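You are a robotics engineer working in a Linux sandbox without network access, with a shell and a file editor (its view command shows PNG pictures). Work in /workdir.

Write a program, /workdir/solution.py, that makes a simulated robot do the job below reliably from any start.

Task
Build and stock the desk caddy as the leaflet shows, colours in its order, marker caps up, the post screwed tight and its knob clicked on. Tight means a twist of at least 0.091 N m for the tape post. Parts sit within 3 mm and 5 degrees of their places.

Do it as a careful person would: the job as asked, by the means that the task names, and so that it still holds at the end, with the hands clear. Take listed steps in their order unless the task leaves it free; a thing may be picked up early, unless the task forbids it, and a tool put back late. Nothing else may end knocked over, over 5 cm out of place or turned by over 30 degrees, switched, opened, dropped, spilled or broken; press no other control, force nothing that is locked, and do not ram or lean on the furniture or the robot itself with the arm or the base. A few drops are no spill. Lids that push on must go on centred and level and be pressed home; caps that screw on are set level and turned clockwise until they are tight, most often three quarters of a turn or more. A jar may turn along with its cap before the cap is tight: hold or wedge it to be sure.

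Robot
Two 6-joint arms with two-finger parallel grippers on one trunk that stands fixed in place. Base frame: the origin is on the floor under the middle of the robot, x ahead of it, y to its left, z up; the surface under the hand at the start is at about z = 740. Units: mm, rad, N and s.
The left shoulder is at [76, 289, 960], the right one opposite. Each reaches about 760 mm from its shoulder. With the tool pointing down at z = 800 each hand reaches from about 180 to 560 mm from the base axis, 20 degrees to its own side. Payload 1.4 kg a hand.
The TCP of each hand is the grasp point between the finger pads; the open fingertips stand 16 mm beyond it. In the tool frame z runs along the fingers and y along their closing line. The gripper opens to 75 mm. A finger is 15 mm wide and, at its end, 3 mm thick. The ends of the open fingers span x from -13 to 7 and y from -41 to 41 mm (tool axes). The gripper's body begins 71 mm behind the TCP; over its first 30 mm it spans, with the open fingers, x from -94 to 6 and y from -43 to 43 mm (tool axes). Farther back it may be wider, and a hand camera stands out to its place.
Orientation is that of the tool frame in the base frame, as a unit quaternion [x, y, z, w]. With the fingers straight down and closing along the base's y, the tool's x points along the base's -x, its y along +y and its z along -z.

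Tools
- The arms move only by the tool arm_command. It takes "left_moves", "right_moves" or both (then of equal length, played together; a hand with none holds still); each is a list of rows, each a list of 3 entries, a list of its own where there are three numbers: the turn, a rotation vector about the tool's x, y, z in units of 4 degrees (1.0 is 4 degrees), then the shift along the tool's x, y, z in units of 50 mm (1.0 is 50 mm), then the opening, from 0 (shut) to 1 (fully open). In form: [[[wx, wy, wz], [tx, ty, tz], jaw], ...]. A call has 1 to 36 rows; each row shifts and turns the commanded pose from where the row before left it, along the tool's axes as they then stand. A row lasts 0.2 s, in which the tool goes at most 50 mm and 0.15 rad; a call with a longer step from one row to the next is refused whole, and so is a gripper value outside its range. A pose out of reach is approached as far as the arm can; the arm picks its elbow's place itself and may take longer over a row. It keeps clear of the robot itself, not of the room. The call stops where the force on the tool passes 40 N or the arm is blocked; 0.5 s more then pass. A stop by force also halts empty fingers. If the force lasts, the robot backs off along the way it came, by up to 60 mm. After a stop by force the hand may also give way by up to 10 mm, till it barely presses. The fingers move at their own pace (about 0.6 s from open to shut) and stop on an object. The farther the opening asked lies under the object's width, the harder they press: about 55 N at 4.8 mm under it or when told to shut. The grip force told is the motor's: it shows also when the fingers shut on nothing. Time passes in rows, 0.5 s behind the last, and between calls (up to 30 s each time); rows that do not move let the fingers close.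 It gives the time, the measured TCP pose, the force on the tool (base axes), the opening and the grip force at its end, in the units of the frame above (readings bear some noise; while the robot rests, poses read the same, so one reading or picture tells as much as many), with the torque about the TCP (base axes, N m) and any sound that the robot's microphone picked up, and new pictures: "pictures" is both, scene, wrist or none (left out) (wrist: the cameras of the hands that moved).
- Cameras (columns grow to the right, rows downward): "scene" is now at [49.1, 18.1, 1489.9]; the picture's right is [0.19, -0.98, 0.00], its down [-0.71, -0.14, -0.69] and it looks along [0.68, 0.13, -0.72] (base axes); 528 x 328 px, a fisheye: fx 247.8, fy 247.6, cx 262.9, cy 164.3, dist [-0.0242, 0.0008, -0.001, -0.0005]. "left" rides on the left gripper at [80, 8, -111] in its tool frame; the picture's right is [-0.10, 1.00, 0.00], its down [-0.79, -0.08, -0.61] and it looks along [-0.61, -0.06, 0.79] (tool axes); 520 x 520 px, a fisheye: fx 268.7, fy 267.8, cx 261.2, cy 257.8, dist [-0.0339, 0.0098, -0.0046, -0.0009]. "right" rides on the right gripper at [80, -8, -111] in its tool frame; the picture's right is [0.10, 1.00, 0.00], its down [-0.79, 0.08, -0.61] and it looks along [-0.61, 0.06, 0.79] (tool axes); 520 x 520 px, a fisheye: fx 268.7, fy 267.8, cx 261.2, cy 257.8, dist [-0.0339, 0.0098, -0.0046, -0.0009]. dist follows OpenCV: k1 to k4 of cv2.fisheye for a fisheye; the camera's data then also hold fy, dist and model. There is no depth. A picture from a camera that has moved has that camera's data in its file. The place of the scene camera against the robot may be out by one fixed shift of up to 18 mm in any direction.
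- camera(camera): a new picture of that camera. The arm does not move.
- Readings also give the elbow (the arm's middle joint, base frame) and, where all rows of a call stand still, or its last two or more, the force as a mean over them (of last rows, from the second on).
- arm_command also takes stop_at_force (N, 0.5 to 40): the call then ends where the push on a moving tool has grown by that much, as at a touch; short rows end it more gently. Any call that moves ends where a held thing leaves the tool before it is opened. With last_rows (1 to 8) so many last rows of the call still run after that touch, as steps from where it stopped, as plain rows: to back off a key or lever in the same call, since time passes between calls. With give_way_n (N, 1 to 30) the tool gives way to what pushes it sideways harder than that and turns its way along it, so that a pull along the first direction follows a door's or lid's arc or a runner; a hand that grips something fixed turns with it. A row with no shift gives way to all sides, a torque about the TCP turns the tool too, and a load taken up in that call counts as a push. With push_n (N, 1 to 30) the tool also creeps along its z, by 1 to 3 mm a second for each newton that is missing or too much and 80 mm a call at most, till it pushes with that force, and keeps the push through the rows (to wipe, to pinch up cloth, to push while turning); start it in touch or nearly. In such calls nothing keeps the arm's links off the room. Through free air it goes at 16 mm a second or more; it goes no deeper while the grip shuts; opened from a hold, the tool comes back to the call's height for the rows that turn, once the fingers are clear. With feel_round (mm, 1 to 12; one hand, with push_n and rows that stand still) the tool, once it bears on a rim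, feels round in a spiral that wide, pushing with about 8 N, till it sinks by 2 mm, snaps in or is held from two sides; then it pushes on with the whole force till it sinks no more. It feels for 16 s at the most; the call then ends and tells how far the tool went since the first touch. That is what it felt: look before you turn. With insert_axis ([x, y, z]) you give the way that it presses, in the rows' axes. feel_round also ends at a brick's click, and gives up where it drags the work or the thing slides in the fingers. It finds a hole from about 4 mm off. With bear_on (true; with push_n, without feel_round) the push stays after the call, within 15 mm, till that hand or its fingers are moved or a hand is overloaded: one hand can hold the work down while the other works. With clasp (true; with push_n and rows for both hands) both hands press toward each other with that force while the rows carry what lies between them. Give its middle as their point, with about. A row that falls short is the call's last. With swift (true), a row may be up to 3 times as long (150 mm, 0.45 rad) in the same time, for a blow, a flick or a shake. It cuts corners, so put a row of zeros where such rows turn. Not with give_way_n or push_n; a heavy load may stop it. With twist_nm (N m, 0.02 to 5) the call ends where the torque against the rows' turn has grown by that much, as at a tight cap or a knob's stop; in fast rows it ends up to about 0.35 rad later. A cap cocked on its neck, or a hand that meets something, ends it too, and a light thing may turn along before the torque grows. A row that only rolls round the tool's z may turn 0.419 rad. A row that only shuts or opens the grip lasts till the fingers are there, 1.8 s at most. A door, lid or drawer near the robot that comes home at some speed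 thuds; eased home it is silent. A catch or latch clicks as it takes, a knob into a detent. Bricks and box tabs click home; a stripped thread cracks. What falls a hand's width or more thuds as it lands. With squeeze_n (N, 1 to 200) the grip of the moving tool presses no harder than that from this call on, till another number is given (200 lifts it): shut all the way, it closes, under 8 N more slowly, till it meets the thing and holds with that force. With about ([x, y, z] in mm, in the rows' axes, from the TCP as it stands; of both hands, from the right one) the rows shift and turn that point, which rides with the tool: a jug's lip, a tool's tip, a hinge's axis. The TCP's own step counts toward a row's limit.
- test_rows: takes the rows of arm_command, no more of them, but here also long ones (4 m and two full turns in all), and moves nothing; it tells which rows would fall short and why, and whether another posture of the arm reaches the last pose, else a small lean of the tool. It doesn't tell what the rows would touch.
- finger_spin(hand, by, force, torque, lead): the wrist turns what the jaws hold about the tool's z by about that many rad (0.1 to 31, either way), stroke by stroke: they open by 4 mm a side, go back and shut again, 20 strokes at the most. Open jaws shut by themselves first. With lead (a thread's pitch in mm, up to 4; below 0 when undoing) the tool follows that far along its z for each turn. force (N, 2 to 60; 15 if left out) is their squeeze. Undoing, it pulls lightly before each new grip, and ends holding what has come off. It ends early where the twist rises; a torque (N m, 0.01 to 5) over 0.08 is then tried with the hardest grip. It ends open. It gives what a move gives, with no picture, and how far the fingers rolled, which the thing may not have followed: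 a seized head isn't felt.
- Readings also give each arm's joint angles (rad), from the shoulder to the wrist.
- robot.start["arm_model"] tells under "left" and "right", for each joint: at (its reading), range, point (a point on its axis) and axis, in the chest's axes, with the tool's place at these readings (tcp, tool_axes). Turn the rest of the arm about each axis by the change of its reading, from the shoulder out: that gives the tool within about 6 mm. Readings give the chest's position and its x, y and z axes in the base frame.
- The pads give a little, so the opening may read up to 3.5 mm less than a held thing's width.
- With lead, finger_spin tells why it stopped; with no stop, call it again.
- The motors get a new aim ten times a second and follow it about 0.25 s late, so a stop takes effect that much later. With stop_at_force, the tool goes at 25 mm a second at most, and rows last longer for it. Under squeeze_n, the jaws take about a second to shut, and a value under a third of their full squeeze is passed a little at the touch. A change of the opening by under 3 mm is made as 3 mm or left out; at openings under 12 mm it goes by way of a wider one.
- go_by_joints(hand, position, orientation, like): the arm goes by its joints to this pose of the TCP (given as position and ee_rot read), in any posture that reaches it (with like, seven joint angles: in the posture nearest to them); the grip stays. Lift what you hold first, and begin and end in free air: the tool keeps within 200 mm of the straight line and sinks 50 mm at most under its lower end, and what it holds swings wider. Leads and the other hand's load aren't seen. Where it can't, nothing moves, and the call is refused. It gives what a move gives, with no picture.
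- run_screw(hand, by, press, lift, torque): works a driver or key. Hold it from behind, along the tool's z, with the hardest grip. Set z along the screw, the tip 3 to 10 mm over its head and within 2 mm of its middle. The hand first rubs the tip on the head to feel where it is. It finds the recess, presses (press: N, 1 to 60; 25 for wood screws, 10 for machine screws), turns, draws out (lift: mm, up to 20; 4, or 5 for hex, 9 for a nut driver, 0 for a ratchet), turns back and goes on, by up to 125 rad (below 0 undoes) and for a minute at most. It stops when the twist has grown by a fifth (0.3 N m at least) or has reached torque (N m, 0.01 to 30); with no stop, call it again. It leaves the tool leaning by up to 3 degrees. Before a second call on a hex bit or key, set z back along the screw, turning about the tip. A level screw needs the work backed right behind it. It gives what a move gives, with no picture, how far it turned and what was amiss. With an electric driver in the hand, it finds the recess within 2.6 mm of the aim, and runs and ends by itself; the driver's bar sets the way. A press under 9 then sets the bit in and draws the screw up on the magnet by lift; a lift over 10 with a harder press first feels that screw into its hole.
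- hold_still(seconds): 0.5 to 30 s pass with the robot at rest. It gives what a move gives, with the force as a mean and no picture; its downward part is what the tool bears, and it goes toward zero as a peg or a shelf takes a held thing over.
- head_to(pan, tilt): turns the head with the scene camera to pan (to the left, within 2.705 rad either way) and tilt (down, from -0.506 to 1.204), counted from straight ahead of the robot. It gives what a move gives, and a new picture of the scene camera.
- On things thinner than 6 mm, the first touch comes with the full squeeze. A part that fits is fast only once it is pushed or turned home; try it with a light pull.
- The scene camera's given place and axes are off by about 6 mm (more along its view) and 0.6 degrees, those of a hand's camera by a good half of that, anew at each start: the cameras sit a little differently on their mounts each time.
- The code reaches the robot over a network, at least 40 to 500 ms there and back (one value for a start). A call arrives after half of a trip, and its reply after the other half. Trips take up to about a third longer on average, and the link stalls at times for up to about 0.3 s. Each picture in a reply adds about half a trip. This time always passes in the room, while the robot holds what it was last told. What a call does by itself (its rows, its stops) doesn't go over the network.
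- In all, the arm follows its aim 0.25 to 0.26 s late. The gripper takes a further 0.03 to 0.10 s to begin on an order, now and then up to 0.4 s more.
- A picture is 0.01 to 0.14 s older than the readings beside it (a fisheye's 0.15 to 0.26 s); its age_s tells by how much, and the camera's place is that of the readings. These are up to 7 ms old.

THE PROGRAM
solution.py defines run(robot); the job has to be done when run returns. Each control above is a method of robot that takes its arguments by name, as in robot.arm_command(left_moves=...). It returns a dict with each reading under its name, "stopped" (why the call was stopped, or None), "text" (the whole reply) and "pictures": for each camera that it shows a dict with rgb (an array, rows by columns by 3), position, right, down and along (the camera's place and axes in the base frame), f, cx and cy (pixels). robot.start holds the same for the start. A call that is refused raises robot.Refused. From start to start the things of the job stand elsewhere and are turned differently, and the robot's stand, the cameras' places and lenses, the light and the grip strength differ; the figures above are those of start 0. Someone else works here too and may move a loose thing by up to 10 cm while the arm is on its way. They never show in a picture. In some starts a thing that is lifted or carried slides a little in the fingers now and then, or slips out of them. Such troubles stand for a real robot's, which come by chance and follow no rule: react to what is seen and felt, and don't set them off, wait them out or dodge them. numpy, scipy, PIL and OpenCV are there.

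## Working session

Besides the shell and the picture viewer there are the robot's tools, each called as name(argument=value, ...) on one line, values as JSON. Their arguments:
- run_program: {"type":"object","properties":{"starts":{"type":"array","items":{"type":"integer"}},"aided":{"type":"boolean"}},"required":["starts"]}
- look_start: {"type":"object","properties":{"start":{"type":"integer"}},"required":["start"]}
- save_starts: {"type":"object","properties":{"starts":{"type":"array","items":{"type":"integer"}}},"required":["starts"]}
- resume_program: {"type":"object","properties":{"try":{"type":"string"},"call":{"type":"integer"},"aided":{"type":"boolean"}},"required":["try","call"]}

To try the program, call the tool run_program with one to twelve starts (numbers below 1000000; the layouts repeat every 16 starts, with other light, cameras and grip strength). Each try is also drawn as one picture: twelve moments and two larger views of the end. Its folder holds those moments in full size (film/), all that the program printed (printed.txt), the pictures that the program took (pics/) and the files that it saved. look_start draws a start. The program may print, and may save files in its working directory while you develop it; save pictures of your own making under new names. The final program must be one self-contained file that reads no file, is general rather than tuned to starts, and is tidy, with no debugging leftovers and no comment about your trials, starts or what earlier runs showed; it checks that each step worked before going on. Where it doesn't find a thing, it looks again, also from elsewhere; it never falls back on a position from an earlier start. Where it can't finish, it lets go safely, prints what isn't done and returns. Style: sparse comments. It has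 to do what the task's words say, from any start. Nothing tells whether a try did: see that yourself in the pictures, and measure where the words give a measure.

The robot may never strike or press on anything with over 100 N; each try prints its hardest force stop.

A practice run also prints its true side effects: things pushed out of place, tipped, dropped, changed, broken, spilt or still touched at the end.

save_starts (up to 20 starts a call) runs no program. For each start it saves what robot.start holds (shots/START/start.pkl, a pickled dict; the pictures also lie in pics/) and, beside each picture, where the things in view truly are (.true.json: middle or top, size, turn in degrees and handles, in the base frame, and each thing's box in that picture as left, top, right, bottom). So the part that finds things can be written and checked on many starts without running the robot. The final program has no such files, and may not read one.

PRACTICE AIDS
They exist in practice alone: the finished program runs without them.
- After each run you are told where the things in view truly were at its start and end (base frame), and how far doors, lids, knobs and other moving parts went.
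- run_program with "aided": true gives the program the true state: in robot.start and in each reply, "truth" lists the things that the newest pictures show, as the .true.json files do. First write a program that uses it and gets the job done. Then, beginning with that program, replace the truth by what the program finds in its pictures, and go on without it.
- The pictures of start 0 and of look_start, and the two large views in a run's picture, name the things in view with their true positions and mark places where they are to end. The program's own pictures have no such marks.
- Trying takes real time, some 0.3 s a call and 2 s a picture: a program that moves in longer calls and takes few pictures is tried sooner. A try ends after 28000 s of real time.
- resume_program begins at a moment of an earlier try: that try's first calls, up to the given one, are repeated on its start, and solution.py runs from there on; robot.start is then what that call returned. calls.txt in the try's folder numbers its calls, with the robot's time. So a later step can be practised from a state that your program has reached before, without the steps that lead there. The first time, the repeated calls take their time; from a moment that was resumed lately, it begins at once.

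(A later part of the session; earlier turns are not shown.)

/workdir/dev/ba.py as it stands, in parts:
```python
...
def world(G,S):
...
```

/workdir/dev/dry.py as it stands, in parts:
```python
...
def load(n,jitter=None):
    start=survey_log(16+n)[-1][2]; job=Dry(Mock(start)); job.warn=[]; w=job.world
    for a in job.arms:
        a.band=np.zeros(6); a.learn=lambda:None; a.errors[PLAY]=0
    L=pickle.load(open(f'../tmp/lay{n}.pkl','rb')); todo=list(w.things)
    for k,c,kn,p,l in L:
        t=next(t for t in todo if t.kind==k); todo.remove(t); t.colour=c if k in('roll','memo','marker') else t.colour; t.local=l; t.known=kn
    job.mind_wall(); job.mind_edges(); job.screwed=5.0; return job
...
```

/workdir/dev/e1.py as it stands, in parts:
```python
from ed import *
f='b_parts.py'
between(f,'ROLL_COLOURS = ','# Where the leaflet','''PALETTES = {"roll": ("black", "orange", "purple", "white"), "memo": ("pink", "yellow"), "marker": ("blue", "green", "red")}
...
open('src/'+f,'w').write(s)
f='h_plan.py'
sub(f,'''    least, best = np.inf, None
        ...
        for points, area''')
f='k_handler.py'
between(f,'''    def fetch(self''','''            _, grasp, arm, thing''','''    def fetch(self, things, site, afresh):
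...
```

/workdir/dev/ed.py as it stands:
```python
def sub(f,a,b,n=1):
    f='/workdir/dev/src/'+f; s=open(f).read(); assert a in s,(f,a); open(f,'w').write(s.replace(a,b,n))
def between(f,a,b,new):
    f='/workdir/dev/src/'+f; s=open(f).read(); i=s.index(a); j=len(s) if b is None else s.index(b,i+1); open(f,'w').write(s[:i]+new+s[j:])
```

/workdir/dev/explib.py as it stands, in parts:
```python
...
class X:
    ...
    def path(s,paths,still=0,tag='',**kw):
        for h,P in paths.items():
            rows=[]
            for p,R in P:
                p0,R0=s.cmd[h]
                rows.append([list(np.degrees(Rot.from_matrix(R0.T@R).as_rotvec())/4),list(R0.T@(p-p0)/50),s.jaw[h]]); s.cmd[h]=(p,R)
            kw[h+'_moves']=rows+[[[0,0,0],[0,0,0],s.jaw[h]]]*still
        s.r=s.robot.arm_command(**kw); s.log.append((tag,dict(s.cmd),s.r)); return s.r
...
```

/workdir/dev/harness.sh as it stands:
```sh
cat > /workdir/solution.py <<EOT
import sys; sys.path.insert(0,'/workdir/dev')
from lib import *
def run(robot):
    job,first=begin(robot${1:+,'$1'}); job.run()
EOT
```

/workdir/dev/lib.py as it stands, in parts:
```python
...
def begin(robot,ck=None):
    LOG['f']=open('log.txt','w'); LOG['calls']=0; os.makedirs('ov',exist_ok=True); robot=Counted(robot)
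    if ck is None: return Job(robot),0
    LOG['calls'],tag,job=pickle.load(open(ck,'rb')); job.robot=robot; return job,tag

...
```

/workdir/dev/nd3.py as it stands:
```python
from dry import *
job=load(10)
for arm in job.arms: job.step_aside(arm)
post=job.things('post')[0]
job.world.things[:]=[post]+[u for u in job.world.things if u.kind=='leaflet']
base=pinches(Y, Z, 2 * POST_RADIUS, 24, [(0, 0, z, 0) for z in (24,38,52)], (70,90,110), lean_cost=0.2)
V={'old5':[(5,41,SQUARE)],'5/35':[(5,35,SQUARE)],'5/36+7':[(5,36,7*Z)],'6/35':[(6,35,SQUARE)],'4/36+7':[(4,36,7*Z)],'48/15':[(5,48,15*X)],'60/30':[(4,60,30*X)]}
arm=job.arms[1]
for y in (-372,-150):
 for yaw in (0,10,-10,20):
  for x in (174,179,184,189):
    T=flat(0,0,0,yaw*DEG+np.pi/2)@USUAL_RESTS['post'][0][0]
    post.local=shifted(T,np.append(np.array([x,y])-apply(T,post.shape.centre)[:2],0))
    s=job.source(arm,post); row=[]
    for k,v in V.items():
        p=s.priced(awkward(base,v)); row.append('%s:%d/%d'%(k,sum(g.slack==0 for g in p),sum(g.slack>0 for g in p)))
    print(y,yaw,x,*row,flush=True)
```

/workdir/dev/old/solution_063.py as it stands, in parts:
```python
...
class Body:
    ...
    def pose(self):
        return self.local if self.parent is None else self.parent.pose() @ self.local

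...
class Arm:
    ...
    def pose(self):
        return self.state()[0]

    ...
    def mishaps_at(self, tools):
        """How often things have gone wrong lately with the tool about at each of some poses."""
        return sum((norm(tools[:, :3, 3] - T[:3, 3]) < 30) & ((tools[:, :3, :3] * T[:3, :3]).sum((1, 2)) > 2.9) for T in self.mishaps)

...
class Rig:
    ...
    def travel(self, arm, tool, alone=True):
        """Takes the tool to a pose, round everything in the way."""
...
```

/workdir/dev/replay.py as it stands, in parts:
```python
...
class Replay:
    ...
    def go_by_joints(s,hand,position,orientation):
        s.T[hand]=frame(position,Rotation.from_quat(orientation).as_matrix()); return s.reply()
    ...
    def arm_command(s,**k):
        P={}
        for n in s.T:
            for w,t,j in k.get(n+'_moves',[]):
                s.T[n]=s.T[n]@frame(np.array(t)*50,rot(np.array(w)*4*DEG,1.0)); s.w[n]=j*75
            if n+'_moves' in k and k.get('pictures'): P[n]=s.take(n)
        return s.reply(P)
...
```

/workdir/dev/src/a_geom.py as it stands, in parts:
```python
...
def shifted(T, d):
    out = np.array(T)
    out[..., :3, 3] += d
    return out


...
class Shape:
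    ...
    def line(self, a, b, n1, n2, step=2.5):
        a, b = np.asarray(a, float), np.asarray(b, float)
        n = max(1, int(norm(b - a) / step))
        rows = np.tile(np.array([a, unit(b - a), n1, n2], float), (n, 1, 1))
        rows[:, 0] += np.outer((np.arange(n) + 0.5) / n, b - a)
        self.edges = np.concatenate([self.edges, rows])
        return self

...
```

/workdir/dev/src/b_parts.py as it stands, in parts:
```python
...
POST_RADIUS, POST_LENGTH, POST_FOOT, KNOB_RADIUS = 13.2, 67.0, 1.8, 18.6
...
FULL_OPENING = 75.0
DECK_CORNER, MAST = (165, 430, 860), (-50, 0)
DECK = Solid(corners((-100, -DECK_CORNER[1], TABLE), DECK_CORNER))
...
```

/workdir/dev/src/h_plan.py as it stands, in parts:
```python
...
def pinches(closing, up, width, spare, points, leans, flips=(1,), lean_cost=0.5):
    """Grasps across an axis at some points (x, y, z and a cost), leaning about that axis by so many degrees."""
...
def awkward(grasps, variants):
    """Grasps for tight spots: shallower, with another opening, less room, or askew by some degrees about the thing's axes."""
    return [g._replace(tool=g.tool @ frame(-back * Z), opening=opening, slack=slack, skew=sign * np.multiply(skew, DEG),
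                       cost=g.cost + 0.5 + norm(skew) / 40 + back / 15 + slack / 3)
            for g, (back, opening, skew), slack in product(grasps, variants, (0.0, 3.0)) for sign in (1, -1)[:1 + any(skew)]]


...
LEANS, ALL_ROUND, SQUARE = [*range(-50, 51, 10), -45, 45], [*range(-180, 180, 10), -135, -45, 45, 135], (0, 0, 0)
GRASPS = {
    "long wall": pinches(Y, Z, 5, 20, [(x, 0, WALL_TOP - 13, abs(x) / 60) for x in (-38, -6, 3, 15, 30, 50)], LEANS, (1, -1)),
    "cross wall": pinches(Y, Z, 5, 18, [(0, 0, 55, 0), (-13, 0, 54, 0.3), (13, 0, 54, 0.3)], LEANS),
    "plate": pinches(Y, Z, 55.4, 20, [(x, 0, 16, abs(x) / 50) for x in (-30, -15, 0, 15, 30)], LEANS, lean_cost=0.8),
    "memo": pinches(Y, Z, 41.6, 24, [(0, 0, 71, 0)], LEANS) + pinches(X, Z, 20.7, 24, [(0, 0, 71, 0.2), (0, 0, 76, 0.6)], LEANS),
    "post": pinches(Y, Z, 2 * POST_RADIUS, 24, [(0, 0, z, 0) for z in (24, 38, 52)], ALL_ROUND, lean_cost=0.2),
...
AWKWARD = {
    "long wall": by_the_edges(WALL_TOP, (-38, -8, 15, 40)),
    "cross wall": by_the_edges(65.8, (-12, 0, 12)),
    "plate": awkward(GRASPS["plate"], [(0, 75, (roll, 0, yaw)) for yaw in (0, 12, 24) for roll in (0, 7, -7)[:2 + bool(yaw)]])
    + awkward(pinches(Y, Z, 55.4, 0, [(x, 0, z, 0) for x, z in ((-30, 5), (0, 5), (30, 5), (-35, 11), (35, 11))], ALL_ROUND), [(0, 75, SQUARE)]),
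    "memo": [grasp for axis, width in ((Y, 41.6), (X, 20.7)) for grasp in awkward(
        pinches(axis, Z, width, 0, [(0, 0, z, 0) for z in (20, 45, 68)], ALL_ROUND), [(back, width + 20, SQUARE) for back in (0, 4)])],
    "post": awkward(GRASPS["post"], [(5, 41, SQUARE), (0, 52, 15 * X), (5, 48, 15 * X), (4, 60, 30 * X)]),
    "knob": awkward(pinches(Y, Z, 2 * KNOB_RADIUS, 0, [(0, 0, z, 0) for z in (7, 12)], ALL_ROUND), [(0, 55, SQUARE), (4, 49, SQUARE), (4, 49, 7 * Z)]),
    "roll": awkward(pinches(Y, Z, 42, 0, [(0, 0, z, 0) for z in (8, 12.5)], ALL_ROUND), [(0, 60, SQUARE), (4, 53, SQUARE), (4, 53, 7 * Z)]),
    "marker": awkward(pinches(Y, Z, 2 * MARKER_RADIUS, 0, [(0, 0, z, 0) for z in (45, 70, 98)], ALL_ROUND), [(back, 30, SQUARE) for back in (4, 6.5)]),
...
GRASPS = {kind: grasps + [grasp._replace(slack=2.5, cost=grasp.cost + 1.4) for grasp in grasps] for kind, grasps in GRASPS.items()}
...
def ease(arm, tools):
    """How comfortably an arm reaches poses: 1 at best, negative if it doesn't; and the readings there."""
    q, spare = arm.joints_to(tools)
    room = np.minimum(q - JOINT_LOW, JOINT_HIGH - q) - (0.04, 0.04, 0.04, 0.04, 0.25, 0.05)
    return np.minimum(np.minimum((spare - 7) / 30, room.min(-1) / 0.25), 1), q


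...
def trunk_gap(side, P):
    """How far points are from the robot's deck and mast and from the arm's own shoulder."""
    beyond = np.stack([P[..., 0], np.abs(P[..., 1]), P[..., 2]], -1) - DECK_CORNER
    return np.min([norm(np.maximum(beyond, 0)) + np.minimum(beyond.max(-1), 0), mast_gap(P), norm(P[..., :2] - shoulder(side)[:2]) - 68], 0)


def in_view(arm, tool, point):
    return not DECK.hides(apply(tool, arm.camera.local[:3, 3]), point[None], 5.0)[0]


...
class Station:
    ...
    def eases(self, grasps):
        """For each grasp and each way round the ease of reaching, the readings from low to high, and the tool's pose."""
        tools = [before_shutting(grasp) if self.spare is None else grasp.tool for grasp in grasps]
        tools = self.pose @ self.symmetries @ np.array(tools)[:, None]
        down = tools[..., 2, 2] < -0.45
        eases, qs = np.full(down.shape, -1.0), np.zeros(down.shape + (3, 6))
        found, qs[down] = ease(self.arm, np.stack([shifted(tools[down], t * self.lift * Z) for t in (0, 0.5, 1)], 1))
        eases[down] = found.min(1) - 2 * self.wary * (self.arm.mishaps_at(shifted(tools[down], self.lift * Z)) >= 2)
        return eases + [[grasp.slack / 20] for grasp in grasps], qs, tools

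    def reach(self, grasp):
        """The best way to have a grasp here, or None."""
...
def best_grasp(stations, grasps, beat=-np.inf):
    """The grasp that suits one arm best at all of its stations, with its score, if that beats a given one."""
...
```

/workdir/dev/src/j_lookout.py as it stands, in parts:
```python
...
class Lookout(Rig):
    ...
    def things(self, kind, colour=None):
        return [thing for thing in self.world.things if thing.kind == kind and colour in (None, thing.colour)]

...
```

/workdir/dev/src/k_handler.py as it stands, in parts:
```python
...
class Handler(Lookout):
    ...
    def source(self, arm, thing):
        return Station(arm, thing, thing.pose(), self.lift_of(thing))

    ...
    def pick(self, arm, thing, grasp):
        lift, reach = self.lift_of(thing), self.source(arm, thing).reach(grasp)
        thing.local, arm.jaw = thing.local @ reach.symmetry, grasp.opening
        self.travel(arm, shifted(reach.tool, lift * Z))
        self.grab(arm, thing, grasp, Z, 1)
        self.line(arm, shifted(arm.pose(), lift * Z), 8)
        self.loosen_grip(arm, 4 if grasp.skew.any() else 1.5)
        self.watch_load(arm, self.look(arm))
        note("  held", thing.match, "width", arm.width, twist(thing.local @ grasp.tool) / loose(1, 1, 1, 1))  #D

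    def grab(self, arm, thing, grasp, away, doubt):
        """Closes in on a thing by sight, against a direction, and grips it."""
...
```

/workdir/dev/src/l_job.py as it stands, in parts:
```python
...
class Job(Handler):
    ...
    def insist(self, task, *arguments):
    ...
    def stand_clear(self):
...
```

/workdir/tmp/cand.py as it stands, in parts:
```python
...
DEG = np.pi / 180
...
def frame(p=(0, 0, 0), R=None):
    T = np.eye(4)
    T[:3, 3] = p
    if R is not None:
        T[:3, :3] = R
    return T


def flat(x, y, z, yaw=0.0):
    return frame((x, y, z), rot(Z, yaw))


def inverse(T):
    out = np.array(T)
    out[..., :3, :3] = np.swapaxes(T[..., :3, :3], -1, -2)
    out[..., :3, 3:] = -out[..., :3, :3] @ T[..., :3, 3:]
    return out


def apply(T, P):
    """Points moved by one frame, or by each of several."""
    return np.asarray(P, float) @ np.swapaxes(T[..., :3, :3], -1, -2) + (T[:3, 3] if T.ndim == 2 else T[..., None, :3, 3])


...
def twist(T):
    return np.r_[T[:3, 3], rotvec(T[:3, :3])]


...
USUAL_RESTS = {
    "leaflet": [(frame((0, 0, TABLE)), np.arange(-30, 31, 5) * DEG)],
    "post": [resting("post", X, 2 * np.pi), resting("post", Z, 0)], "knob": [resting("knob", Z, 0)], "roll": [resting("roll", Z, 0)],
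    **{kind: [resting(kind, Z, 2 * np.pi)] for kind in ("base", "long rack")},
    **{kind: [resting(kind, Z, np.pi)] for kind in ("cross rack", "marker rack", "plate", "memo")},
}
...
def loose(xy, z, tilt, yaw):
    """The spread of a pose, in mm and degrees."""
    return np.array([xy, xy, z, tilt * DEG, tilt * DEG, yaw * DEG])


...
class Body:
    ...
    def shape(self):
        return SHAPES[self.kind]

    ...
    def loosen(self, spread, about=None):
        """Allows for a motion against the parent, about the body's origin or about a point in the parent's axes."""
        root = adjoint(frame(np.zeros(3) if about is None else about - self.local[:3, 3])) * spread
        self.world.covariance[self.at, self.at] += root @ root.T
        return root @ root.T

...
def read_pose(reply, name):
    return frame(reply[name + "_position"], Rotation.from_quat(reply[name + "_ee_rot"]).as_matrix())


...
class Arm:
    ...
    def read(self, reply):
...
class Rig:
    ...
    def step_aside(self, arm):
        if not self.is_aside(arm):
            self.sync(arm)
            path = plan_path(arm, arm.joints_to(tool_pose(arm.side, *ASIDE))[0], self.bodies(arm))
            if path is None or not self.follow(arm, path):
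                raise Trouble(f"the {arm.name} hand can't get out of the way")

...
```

View /workdir/tmp/a.png

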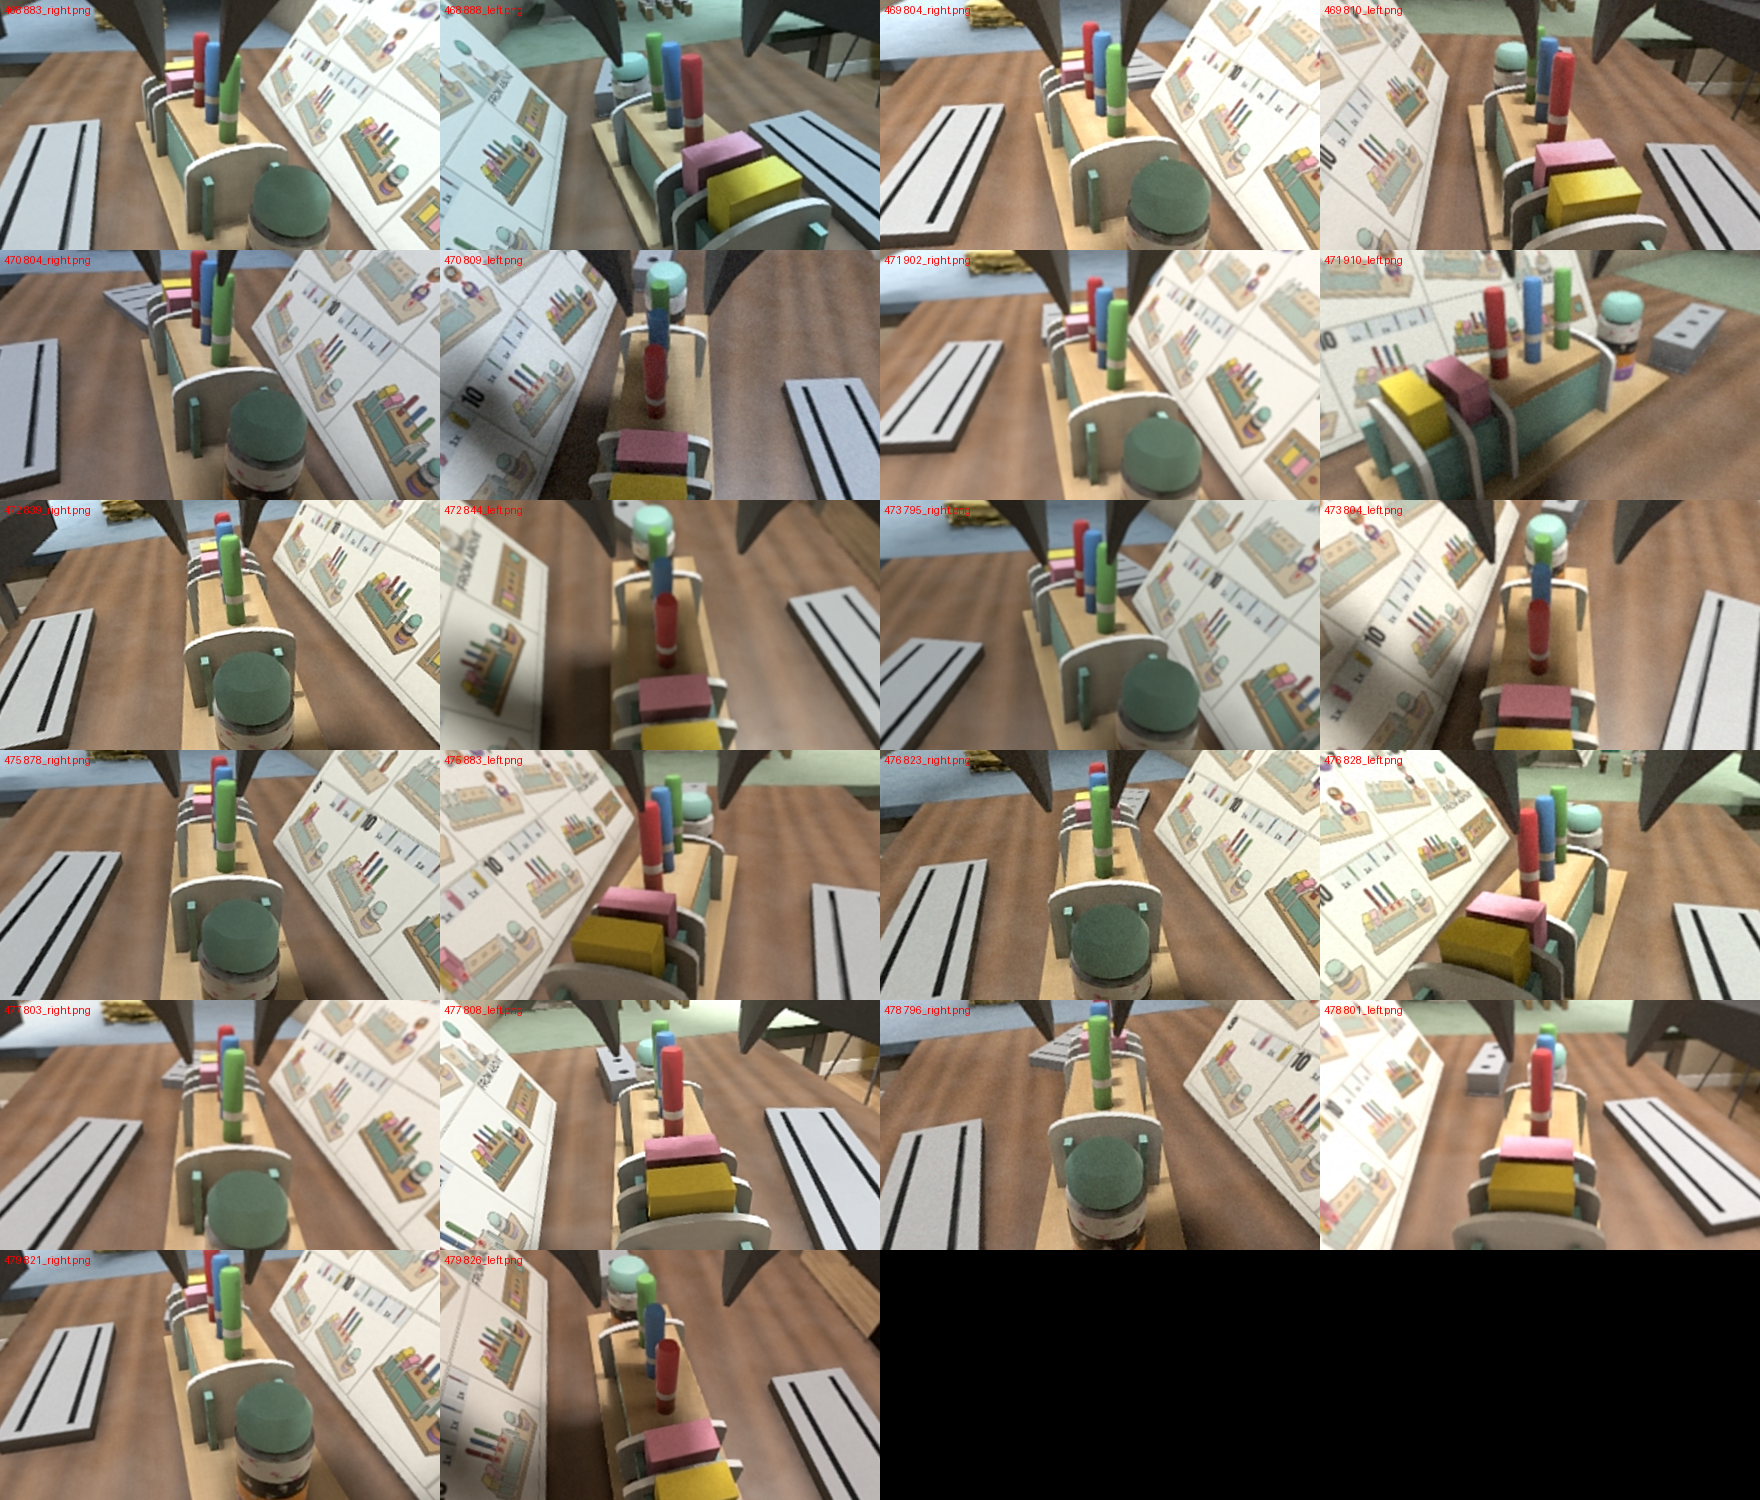

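```bash
cd /workdir; cat > solution.py <<'E'
import sys; sys.path.insert(0,'/workdir/dev')
from lib import *
def run(robot):
    job,first=begin(robot)
    for arm in job.arms: job.step_aside(arm)
    arm=job.arms[1]
    def tool(x,y,z,phi,flip):
        zz=np.array([-np.sin(phi),0,-np.cos(phi)]); yy=flip*np.array([np.cos(phi),0,-np.sin(phi)])
        R=np.array([np.cross(yy,zz),yy,zz]).T
        return frame(np.array([x,y,z])-R@(0,0,12),R)
    for y,flip in ((-372,1),(-372,-1),(-150,1),(-150,-1)):
        T0=tool(260,y,900,30*DEG,flip)
        if ease(arm,T0[None])[0][0]<0: print('skip',y,flip); continue
        arm.jaw=36
        robot.go_by_joints(hand='right',position=T0[:3,3].tolist(),orientation=Rotation.from_matrix(T0[:3,:3]).as_quat().tolist())
        robot.arm_command(right_moves=[[[0,0,0],[0,0,0],36/75]]*3)
        for phi,z in ((30,753),(30,780),(38,753),(22,753)):
            poses=[tool(260,y,z,phi*DEG,flip)]+[tool(x,y,z,phi*DEG,flip) for x in range(200,149,-3)]
            rows=[];last=T0
            for T in poses:
                s=twist(inverse(last)@T); rows.append([(s[3:]/4/DEG).tolist(),(s[:3]/50).tolist(),36/75]); last=T
            print(y,flip,phi,z,robot.test_rows(right_moves=rows)['text'][:420])
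E
```

```text
(no output)
```

run_program(starts=[474], aided=true)

```text
start 474: the program ran to its end; ended at 32 s after 28 calls; force stops 0; side effects: none; picture: runs/064_start474/film.png
truly, at the start (base frame, mm): caddy base middle [437.0, 44.0, 753.0], turned 84.0 degrees; long caddy wall middle [268.0, 89.0, 772.0], turned -97.0 degrees; long caddy wall middle [310.0, 83.0, 772.0], turned -97.0 degrees; caddy cross wall middle [461.0, 385.0, 777.0], turned 4.0 degrees; caddy cross wall middle [464.0, 347.0, 777.0], turned 4.0 degrees; caddy cross wall middle [466.0, 309.0, 777.0], turned 4.0 degrees; caddy cross wall middle [468.0, 271.0, 777.0], turned 4.0 degrees; marker plate middle [254.0, 288.0, 748.0], turned 47.0 degrees; red felt marker middle [426.0, -322.0, 805.0], turned -90.0 degrees; blue felt marker middle [425.0, -230.0, 805.0], turned -90.0 degrees; green felt marker middle [426.0, -276.0, 805.0], turned -90.0 degrees; yellow memo block middle [191.0, 102.0, 779.0], turned 175.0 degrees; pink memo block middle [295.0, 414.0, 779.0], turned -31.0 degrees; purple tape roll middle [341.0, -228.0, 747.0], turned 69.0 degrees; orange tape roll middle [328.0, -92.0, 747.0], turned 122.0 degrees; black tape roll middle [509.0, -352.0, 747.0], turned 114.0 degrees
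truly, at the end (base frame, mm): caddy base middle [437.0, 44.0, 753.0], turned 84.0 degrees; long caddy wall middle [268.0, 89.0, 772.0], turned -97.0 degrees; long caddy wall middle [310.0, 83.0, 772.0], turned -97.0 degrees; caddy cross wall middle [461.0, 385.0, 777.0], turned 4.0 degrees; caddy cross wall middle [464.0, 347.0, 777.0], turned 4.0 degrees; caddy cross wall middle [466.0, 309.0, 777.0], turned 4.0 degrees; caddy cross wall middle [468.0, 271.0, 777.0], turned 4.0 degrees; marker plate middle [254.0, 288.0, 748.0], turned 47.0 degrees; red felt marker middle [426.0, -322.0, 805.0], turned -90.0 degrees; blue felt marker middle [425.0, -230.0, 805.0], turned -90.0 degrees; green felt marker middle [426.0, -276.0, 805.0], turned -90.0 degrees; yellow memo block middle [191.0, 102.0, 779.0], turned 175.0 degrees; pink memo block middle [295.0, 414.0, 779.0], turned -31.0 degrees; purple tape roll middle [341.0, -228.0, 747.0], turned 69.0 degrees; orange tape roll middle [328.0, -92.0, 747.0], turned 122.0 degrees; black tape roll middle [509.0, -352.0, 747.0], turned 114.0 degrees
 short by 4.0 mm and 0.0 rad; no clear posture reaches the last pose from here)
-372 -1 30 753 right hand would fall short: row 12, 13, 14, 15, 16, 17, 18 (row 12: the arm would meet the robot's body; short by 4.0 mm and 0.0 rad; no clear posture reaches the last pose from here)
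-372 -1 30 780 right hand would fall short: row 10, 11, 12, 13, 14, 15, 16, 17, 18 (row 10: the arm would meet the robot's body; short by 5.0 mm and 0.0 rad; no clear posture reaches the last pose from here)
-372 -1 38 753 right hand would fall short: row 14, 15, 16, 17, 18 (row 14: the arm would meet the robot's body; short by 5.0 mm and 0.0 rad; no clear posture reaches the last pose from here)
-372 -1 22 753 right hand would fall short: row 10, 11, 12, 13, 14, 15, 16, 17, 18 (row 10: the arm would meet the robot's body; short by 4.0 mm and 0.0 rad; no clear posture reaches the last pose from here)
-150 1 30 753 right hand would fall short: row 12, 13, 14, 15, 16, 17, 18 (row 12: the arm would meet the robot's body; short by 4.0 mm and 0.0 rad; no clear posture reaches the last pose from here)
-150 1 30 780 right hand would fall short: row 10, 11, 12, 13, 14, 15, 16, 17, 18 (row 10: the arm would meet the robot's body; short by 5.0 mm and 0.0 rad; no clear posture reaches the last pose from here)
-150 1 38 753 right hand would fall short: row 14, 15, 16, 17, 18 (row 14: the arm would meet the robot's body; short by 5.0 mm and 0.0 rad; no clear posture reaches the last pose from here)
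-150 1 22 753 right hand would fall short: row 10, 11, 12, 13, 14, 15, 16, 17, 18 (row 10: the arm would meet the robot's body; short by 4.0 mm and 0.0 rad; no clear posture reaches the last pose from here)
-150 -1 30 753 right hand would fall short: row 12, 13, 14, 15, 16, 17, 18 (row 12: the arm would meet the robot's body; short by 4.0 mm and 0.0 rad; no clear posture reaches the last pose from here)
-150 -1 30 780 right hand would fall short: row 10, 11, 12, 13, 14, 15, 16, 17, 18 (row 10: the arm would meet the robot's body; short by 5.0 mm and 0.0 rad; no clear posture reaches the last pose from here)
-150 -1 38 753 right hand would fall short: row 14, 15, 16, 17, 18 (row 14: the arm would meet the robot's body; short by 5.0 mm and 0.0 rad; no clear posture reaches the last pose from here)
-150 -1 22 753 right hand would fall short: row 10, 11, 12, 13, 14, 15, 16, 17, 18 (row 10: the arm would meet the robot's body; short by 4.0 mm and 0.0 rad; no clear posture reaches the last pose from here)
```

```bash
cd /workdir; cp dev/old/solution_063.py solution.py; cd dev; cat > _e.py <<'E'
from ed import *
sub('b_parts.py','DECK_CORNER, MAST = (165, 430, 860), (-50, 0)','DECK_CORNER, DECK_UNDERSIDE, MAST = (165, 430, 860), 780, (-50, 0)')
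sub('h_plan.py','''    beyond = np.stack([P[..., 0], np.abs(P[..., 1]), P[..., 2]], -1) - DECK_CORNER
''','''    beyond = np.stack([P[..., 0] + np.clip(DECK_UNDERSIDE - P[..., 2], 0, 20), np.abs(P[..., 1]), P[..., 2]], -1) - DECK_CORNER
''')
sub('h_plan.py','''def in_view(arm, tool, point):''','''def way_out(tools):
    """Straight up, but slanting forward where the fingertips reach under the deck."""
    return Z + 0.6 * X * ((tools[..., 0, 3:] < DECK_CORNER[0] + 30) & (tools[..., 2, 3:] < DECK_UNDERSIDE))


def in_view(arm, tool, point):''')
sub('h_plan.py','''(4, 60, 30 * X)]),
''','''(4, 60, 30 * X)])
    + awkward(pinches(Y, Z, 2 * POST_RADIUS, 0, [(0, 0, z, 0) for z in (24, 38, 52)], (-110, -90, -70, 70, 90, 110)), [(5, 36, SQUARE), (5, 36, 7 * Z)]),
''')
sub('h_plan.py','''np.stack([shifted(tools[down], t * self.lift * Z) for t in (0, 0.5, 1)], 1))''','''np.stack([shifted(tools[down], t * self.lift * way_out(tools[down])) for t in (0, 0.5, 1)], 1))''')
sub('h_plan.py','''self.arm.mishaps_at(shifted(tools[down], self.lift * Z))''','''self.arm.mishaps_at(shifted(tools[down], self.lift * Z))''')
sub('k_handler.py','''        self.travel(arm, shifted(reach.tool, lift * Z))
        self.grab(arm, thing, grasp, Z, 1)
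        self.line(arm, shifted(arm.pose(), lift * Z), 8)
''','''        away = way_out(reach.tool)
        self.travel(arm, shifted(reach.tool, lift * away))
        self.grab(arm, thing, grasp, away, 1)
        self.line(arm, shifted(arm.pose(), lift * away), 8)
''')
E
python _e.py; grep -n -A6 "^def shifted" src/a_geom.py; sed -i "s/^V=.*/V={'5\/36':[(5,36,SQUARE)],'5\/36+7':[(5,36,7*Z)]}/; s/for x in (174,179,184,189)/for x in (170,174,178,182,186,190)/; s/for y in (-372,-150)/for y in (-372,)/; s/(0,10,-10,20)/(0,10,-10,20,35,-35)/" nd3.py; timeout 280 python nd3.py
```

```text
67:def shifted(T, d):
68-    out = np.array(T)
69-    out[..., :3, 3] += d
70-    return out
71-
72-
73-def turned(T, w, about):
-372 0 170 5/36:0/0 5/36+7:0/0
-372 0 174 5/36:0/0 5/36+7:0/0
-372 0 178 5/36:0/3 5/36+7:0/3
-372 0 182 5/36:0/3 5/36+7:3/9
-372 0 186 5/36:0/3 5/36+7:6/12
-372 0 190 5/36:0/6 5/36+7:6/12
-372 10 170 5/36:0/0 5/36+7:0/0
-372 10 174 5/36:0/0 5/36+7:0/0
-372 10 178 5/36:0/0 5/36+7:0/0
-372 10 182 5/36:0/0 5/36+7:0/1
-372 10 186 5/36:0/2 5/36+7:0/2
-372 10 190 5/36:0/3 5/36+7:0/2
-372 -10 170 5/36:0/0 5/36+7:0/0
-372 -10 174 5/36:0/3 5/36+7:0/0
-372 -10 178 5/36:0/6 5/36+7:0/4
-372 -10 182 5/36:0/6 5/36+7:5/12
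-372 -10 186 5/36:0/6 5/36+7:8/15
-372 -10 190 5/36:3/6 5/36+7:9/18
-372 20 170 5/36:0/0 5/36+7:0/0
-372 20 174 5/36:0/0 5/36+7:0/0
-372 20 178 5/36:0/0 5/36+7:0/0
-372 20 182 5/36:0/0 5/36+7:0/0
-372 20 186 5/36:0/0 5/36+7:0/0
-372 20 190 5/36:0/0 5/36+7:0/0
-372 35 170 5/36:0/0 5/36+7:0/0
-372 35 174 5/36:0/0 5/36+7:0/0
-372 35 178 5/36:0/0 5/36+7:0/0
-372 35 182 5/36:0/0 5/36+7:0/0
-372 35 186 5/36:0/0 5/36+7:0/0
-372 35 190 5/36:0/0 5/36+7:0/0
-372 -35 170 5/36:0/2 5/36+7:1/2
-372 -35 174 5/36:1/3 5/36+7:2/5
-372 -35 178 5/36:1/4 5/36+7:5/6
-372 -35 182 5/36:3/5 5/36+7:6/9
-372 -35 186 5/36:3/6 5/36+7:9/11
-372 -35 190 5/36:5/6 5/36+7:10/14
```

```bash
cd /workdir/dev; cat > nd4.py <<'E'
from dry import *
job=load(10)
for arm in job.arms: job.step_aside(arm)
post=job.things('post')[0]
job.world.things[:]=[post]+[u for u in job.world.things if u.kind=='leaflet']
arm=job.arms[1]; G=GRASPS['post']+AWKWARD['post']
y=int(sys.argv[1])
for yaw in (0,10,-10,20,-20,35,-35,60):
  row=[]
  for x in (178,184,192):
    T=flat(0,0,0,yaw*DEG+np.pi/2)@USUAL_RESTS['post'][0][0]
    post.local=shifted(T,np.append(np.array([x,y])-apply(T,post.shape.centre)[:2],0)); t0=time.time()
    sc,g=best_grasp([job.source(arm,post)],G)
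    row.append('%d:%s(%.0fs)'%(x,'--' if g is None else '%.1f/o%d/s%d'%(sc,g.opening,g.slack),time.time()-t0))
  print(y,yaw,*row,flush=True)
E
(timeout 420 python nd4.py -150 > ../tmp/nd_a.txt &); timeout 420 python nd4.py -372; sleep 5; cat ../tmp/nd_a.txt
```

```text
-372 0 178:-1.7/o41/s3(25s) 184:-1.1/o36/s0(16s) 192:-0.9/o36/s0(18s)
-372 10 178:-1.5/o41/s3(19s) 184:-1.0/o36/s0(18s) 192:-0.3/o41/s0(5s)
-372 -10 178:-1.5/o41/s3(20s) 184:-1.0/o36/s0(18s) 192:-0.4/o41/s0(6s)
-372 20 178:-1.2/o36/s0(16s) 184:-0.3/o41/s0(7s) 192:-0.1/o41/s0(3s)
-372 -20 178:-1.2/o36/s0(19s) 184:-0.3/o41/s0(4s) 192:-0.2/o41/s0(2s)
-372 35 178:-0.2/o41/s0(2s) 184:-0.1/o41/s0(3s) 192:0.7/o50/s0(1s)
-372 -35 178:-0.2/o41/s0(5s) 184:-0.2/o41/s0(5s) 192:0.6/o50/s0(2s)
-372 60 178:0.7/o50/s0(1s) 184:0.7/o50/s0(1s) 192:0.7/o50/s0(1s)
-150 0 178:-1.6/o41/s3(24s) 184:-1.1/o36/s0(16s) 192:-0.9/o36/s0(17s)
-150 10 178:-1.8/o36/s3(25s) 184:-1.0/o36/s0(16s) 192:-0.3/o41/s0(7s)
-150 -10 178:-1.5/o41/s3(17s) 184:-1.0/o36/s0(16s) 192:-0.4/o41/s0(6s)
-150 20 178:-1.2/o36/s0(16s) 184:-0.3/o41/s0(4s) 192:-0.1/o41/s0(2s)
-150 -20 178:-1.2/o36/s0(11s) 184:-0.3/o41/s0(3s) 192:-0.2/o41/s0(2s)
-150 35 178:-0.2/o41/s0(4s) 184:-0.1/o41/s0(3s) 192:0.7/o50/s0(1s)
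-150 -35 178:-0.2/o41/s0(1s) 184:-0.2/o41/s0(1s) 192:0.6/o50/s0(0s)
-150 60 178:0.7/o50/s0(0s) 184:0.7/o50/s0(0s) 192:0.7/o50/s0(0s)
```

```bash
cd /workdir; bash dev/harness.sh
```

```text
(no output)
```

run_program(starts=[474])

```text
start 474: the program ran to its end; ended at 1825 s after 797 calls; force stops 0; side effects: none; picture: runs/065_start474/film.png
truly, at the start (base frame, mm): caddy base middle [437.0, 44.0, 753.0], turned 84.0 degrees; long caddy wall middle [268.0, 89.0, 772.0], turned -97.0 degrees; long caddy wall middle [310.0, 83.0, 772.0], turned -97.0 degrees; caddy cross wall middle [461.0, 385.0, 777.0], turned 4.0 degrees; caddy cross wall middle [464.0, 347.0, 777.0], turned 4.0 degrees; caddy cross wall middle [466.0, 309.0, 777.0], turned 4.0 degrees; caddy cross wall middle [468.0, 271.0, 777.0], turned 4.0 degrees; marker plate middle [254.0, 288.0, 748.0], turned 47.0 degrees; red felt marker middle [426.0, -322.0, 805.0], turned -90.0 degrees; blue felt marker middle [425.0, -230.0, 805.0], turned -90.0 degrees; green felt marker middle [426.0, -276.0, 805.0], turned -90.0 degrees; yellow memo block middle [191.0, 102.0, 779.0], turned 175.0 degrees; pink memo block middle [295.0, 414.0, 779.0], turned -31.0 degrees; purple tape roll middle [341.0, -228.0, 747.0], turned 69.0 degrees; orange tape roll middle [328.0, -92.0, 747.0], turned 122.0 degrees; black tape roll middle [509.0, -352.0, 747.0], turned 114.0 degrees
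truly, at the end (base frame, mm): caddy base middle [430.0, 47.0, 753.0], turned 82.0 degrees; long caddy wall middle [450.0, 7.0, 775.0], turned 82.0 degrees; long caddy wall middle [400.0, 14.0, 775.0], turned 82.0 degrees; caddy cross wall middle [437.0, 92.0, 787.0], turned -8.0 degrees; caddy cross wall middle [422.0, -12.0, 787.0], turned -8.0 degrees; caddy cross wall middle [418.0, -42.0, 787.0], turned -8.0 degrees; caddy cross wall middle [414.0, -71.0, 787.0], turned -8.0 degrees; marker plate middle [430.0, 40.0, 806.0], turned -98.0 degrees; red felt marker middle [425.0, 8.0, 816.0], turned -143.0 degrees; blue felt marker middle [429.0, 40.0, 815.0], turned -113.0 degrees; green felt marker middle [434.0, 71.0, 816.0], turned -113.0 degrees; yellow memo block middle [418.0, -55.0, 793.0], turned -98.0 degrees; pink memo block middle [420.0, -25.0, 793.0], turned -97.0 degrees; purple tape roll middle [444.0, 152.0, 761.0], turned 30.0 degrees; orange tape roll middle [446.0, 152.0, 776.0], turned -111.0 degrees; black tape roll middle [445.0, 153.0, 791.0], turned 95.0 degrees
The caddy is built and stocked.
```

```bash
cd /workdir; grep -n TROUBLE runs/065_start474/log.txt; awk '/checkpoint 7/{p=1} /twists/{p=0} p' runs/065_start474/log.txt | cut -c1-200; ls runs/065_start474/ck*; grep -n "find_again\|def find_fallen" -A0 dev/src/*.py | head
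```

```text
[216] === checkpoint 7
[217] plan post right 2.31 lean 90.00 (-7.0 0.0 24.0) (270.0 -281.4 753.2) 
[222]   sight post <e0.75 c0.45 s0.91 n134>
[224]   sight post <e0.78 c0.25 s0.89 n133>
[225]    settle (-0.9 0.5 -1.2)
[226]    settle (-1.3 -0.0 -0.2)
[226]   at grasp (1.3 0.1 0.2 -0.0 0.4 -0.2)
[227]   width 25.60 grip 52.30
[229]   held <e0.87 c0.23 s0.62 n95> width 25.60 (0.3 0.1 0.4 0.0 0.6 0.2)
[232]   approach <e0.78 c0.36 s0.61 n93> (-3.0 1.6 12.5 -0.1 0.8 0.2) grip (0.3 0.1 0.2 -0.0 0.4 0.1)
[234]   approach <e0.82 c0.37 s0.62 n93> (-2.5 1.5 -2.0 -0.0 0.5 0.2) grip (0.1 0.1 0.4 -0.0 0.3 0.1)
[235]   ready (0.6 0.1 0.8 -0.1 -0.2 0.4)
[236]   stage -3.50 (-0.7 0.1 -1.2) (-1.1 0.1 6.1)
[236]   down (-0.7 0.1 -1.2 0.0 0.4 -0.2) force (-1.1 0.1 6.1)
[237]   relaxed (-0.8 0.1 -0.7 0.0 0.4 -0.2) force (0.6 -0.6 -0.8)
[240]   sight post <e0.81 c0.64 s0.92 n134>
[240]   released (0.0 -1.4 -0.1 0.3 0.1 0.0)
[240] plan post right 1.64 lean 60.00 (-6.1 0.0 55.5) None 
[243]   sight post <e0.74 c0.80 s0.98 n114>
[245]   sight post <e0.80 c0.81 s0.98 n112>
[246]    settle (-0.6 0.4 -0.8)
[246]   at grasp (-0.0 -0.6 0.9 0.1 -0.0 0.1)
[247]   width 25.60 grip 51.80
[249]   held <e0.79 c0.76 s0.80 n91> width 25.60 (-0.2 0.2 -0.6 -0.1 -0.8 0.2)
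[253]   sight base <e0.72 c0.20 s0.18 n134>
[253]   approach <e0.91 c0.00 s0.86 n99> (2.3 1.1 13.6 1.2 0.6 0.1) grip (-0.6 0.2 0.1 -0.3 0.3 0.6)
[255]   sight base <e0.66 c0.24 s0.19 n141>
[255]   approach <e0.87 c0.00 s0.78 n89> (-0.2 0.5 0.0 0.4 0.4 0.1) grip (-0.7 0.2 0.1 -0.3 0.4 0.6)
[256]   ready (0.2 -0.3 0.8 0.2 0.1 -0.1)
[257]   entry 10.00 (1.3 0.1 4.4) (1.6 1.0 2.0)
[258]   stage -3.50 (1.6 -0.2 0.8) (-0.5 -0.6 2.6)
[258]   down (1.6 -0.2 0.8 -0.1 -0.3 0.1) force (-0.5 -0.6 2.6)
[259]   seen (1.7 -1.7 1.6 0.4 0.4 -0.1) force (-0.6 -0.7 2.3)
[260]   relaxed (1.7 -1.7 2.1 0.4 0.4 -0.1) force (0.7 -1.7 -1.1)
[263]   sight post <e0.79 c0.00 s0.97 n130>
[263]   released (-2.1 -0.2 -2.2 0.1 -0.1 0.0)
[263] arc left lean 0.00 22
[268]   sight base <e0.83 c0.72 s0.45 n332>
[270]    settle (0.3 -1.4 0.3)
[271]   width 25.60 grip 52.00
runs/065_start474/ck_0033.pkl
runs/065_start474/ck_0060.pkl
runs/065_start474/ck_0087.pkl
runs/065_start474/ck_0113.pkl
runs/065_start474/ck_0138.pkl
runs/065_start474/ck_0163.pkl
runs/065_start474/ck_0191.pkl
runs/065_start474/ck_0216.pkl
runs/065_start474/ck_0502.pkl
runs/065_start474/ck_0526.pkl
runs/065_start474/ck_0551.pkl
runs/065_start474/ck_0577.pkl
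runs/065_start474/ck_0603.pkl
runs/065_start474/ck_0639.pkl
runs/065_start474/ck_0672.pkl
runs/065_start474/ck_0702.pkl
runs/065_start474/ck_0729.pkl
runs/065_start474/ck_0755.pkl
runs/065_start474/ck_0782.pkl
dev/src/g_search.py:162:    def find_fallen(self, thing, area, poses, near_poses):
--
dev/src/j_lookout.py:172:                        self.find_again(thing)
--
dev/src/j_lookout.py:218:    def find_again(self, thing, sites=()):
--
dev/src/l_job.py:78:                self.find_again(thing, [step.site] * (thing in things))
```

```bash
cd /workdir; cat > solution.py <<'E'
import sys; sys.path.insert(0,'/workdir/dev')
from lib import *
def run(robot):
    job,first=begin(robot,'/workdir/runs/065_start474/ck_0216.pkl')
    for arm in job.arms:
        arm.read(robot.start); arm.command=read_pose(robot.start,arm.name); arm.jaw=75
    post=job.things('post')[0]; post.local[:2,3]=(270,-330); post.known=False
    job.base.loosen(loose(6,0,0,3))
    try: job.insist(job.take_step,7); print('post done')
    except Trouble as t: print('fail',t)
    job.stand_clear()
E
```

```text
(no output)
```

resume_program(try="063_start474", call=264)

```text
start 474: the program ran to its end; ended at 1514 s after 179 calls; force stops 0; side effects: none; picture: runs/066_start474/film.png
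truly, at the start (base frame, mm): caddy base middle [437.0, 44.0, 753.0], turned 84.0 degrees; long caddy wall middle [268.0, 89.0, 772.0], turned -97.0 degrees; long caddy wall middle [310.0, 83.0, 772.0], turned -97.0 degrees; caddy cross wall middle [461.0, 385.0, 777.0], turned 4.0 degrees; caddy cross wall middle [464.0, 347.0, 777.0], turned 4.0 degrees; caddy cross wall middle [466.0, 309.0, 777.0], turned 4.0 degrees; caddy cross wall middle [468.0, 271.0, 777.0], turned 4.0 degrees; marker plate middle [254.0, 288.0, 748.0], turned 47.0 degrees; red felt marker middle [426.0, -322.0, 805.0], turned -90.0 degrees; blue felt marker middle [425.0, -230.0, 805.0], turned -90.0 degrees; green felt marker middle [426.0, -276.0, 805.0], turned -90.0 degrees; yellow memo block middle [191.0, 102.0, 779.0], turned 175.0 degrees; pink memo block middle [295.0, 414.0, 779.0], turned -31.0 degrees; purple tape roll middle [341.0, -228.0, 747.0], turned 69.0 degrees; orange tape roll middle [328.0, -92.0, 747.0], turned 122.0 degrees; black tape roll middle [509.0, -352.0, 747.0], turned 114.0 degrees
truly, at the end (base frame, mm): caddy base middle [438.0, 45.0, 753.0], turned 84.0 degrees; long caddy wall middle [459.0, 5.0, 776.0], turned 84.0 degrees; long caddy wall middle [409.0, 10.0, 775.0], turned 84.0 degrees; caddy cross wall middle [443.0, 88.0, 787.0], turned -6.0 degrees; caddy cross wall middle [432.0, -16.0, 787.0], turned -6.0 degrees; caddy cross wall middle [428.0, -45.0, 787.0], turned -6.0 degrees; caddy cross wall middle [425.0, -74.0, 787.0], turned -6.0 degrees; marker plate middle [436.0, 36.0, 806.0], turned -96.0 degrees; red felt marker middle [426.0, -322.0, 805.0], turned -90.0 degrees; blue felt marker middle [425.0, -230.0, 805.0], turned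 -90.0 degrees; green felt marker middle [426.0, -276.0, 805.0], turned -90.0 degrees; yellow memo block middle [191.0, 102.0, 779.0], turned 175.0 degrees; pink memo block middle [295.0, 414.0, 779.0], turned -31.0 degrees; purple tape roll middle [341.0, -228.0, 747.0], turned 69.0 degrees; orange tape roll middle [328.0, -92.0, 747.0], turned 122.0 degrees; black tape roll middle [509.0, -352.0, 747.0], turned 114.0 degrees
fail no hand can bring the post
```

```bash
cd /workdir; cut -c1-200 runs/066_start474/log.txt | head -60
```

```text
[233] find again post (0.4) (-0.0 1.0 0.0 191.0 -0.0 -0.0 1.0 -392.6 1.0 0.0 0.0 753.2)
[233] ends post 29.97 3.05
[233] plan post right -0.48 lean 70.00 (11.3 0.0 56.1) (270.0 -281.4 753.2) 
[235] SHORT (150.5 27.4 140.0 -110.5 62.1 273.2)
[235] TROUBLE the right hand was stopped on its way
[238] TROUBLE no hand can bring the post
[256] find again post (0.4) (-0.0 1.0 0.0 191.6 -0.0 -0.0 1.0 -394.0 1.0 0.0 0.0 753.2)
[256] ends post 57.31 7.18
[256] TROUBLE no hand can bring the post
[270] find again post (0.4) (-0.0 1.0 0.0 190.9 -0.0 -0.0 1.0 -393.6 1.0 0.0 0.0 753.2)
[270] ends post 53.86 2.51
[270] TROUBLE no hand can bring the post
[284] find again post (0.4) (-0.0 1.0 0.0 191.0 -0.0 -0.0 1.0 -394.0 1.0 0.0 0.0 753.2)
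[284] ends post 58.10 4.47
[284] TROUBLE no hand can bring the post
[298] find again post (0.4) (-0.0 1.0 0.0 190.4 -0.0 -0.0 1.0 -395.3 1.0 0.0 0.0 753.2)
[298] ends post 56.29 3.49
[298] TROUBLE no hand can bring the post
[312] find again post (0.5) (-0.0 1.0 0.0 190.4 -0.0 -0.0 1.0 -395.8 1.0 0.0 0.0 753.2)
[312] ends post 55.34 1.28
[312] TROUBLE no hand can bring the post
[326] find again post (0.5) (-0.0 1.0 -0.0 193.1 -0.0 -0.0 -1.0 -329.3 -1.0 -0.0 0.0 753.2)
[326] ends post 1.63 59.27
[326] TROUBLE no hand can bring the post
[340] find again post (0.5) (-0.0 1.0 0.1 190.9 -0.0 -0.1 1.0 -394.2 1.0 0.0 0.0 753.2)
[340] ends post 57.49 1.73
[340] TROUBLE no hand can bring the post
[354] find again post (0.5) (-0.0 1.0 0.0 191.4 -0.0 -0.0 1.0 -395.5 1.0 0.0 0.0 753.2)
[354] ends post 54.85 3.36
[354] TROUBLE no hand can bring the post
[368] find again post (0.5) (0.0 -1.0 0.1 191.1 0.0 0.1 1.0 -393.1 -1.0 -0.0 0.0 753.2)
[368] ends post 52.42 1.90
[368] plan post right -0.45 lean 70.00 (11.3 0.0 56.1) (270.0 -358.6 753.2) 
[371]   sight post <e0.73 c0.00 s0.83 n131>
[373]     miss post <e0.27 c0.00 s0.90 n143 NO> 1 far 157.24
[373]   sight post <e0.77 c0.05 s0.85 n136>
[374] SHORT (-3.5 12.7 46.6 -66.8 0.6 1.9)
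[374] TROUBLE the right hand has met something
[377] TROUBLE no hand can bring the post
[395] find again post (0.4) (-0.0 1.0 0.1 177.7 -0.0 -0.1 1.0 -391.3 1.0 0.0 0.0 753.2)
[395] ends post 54.07 2.79
[395] TROUBLE no hand can bring the post
```

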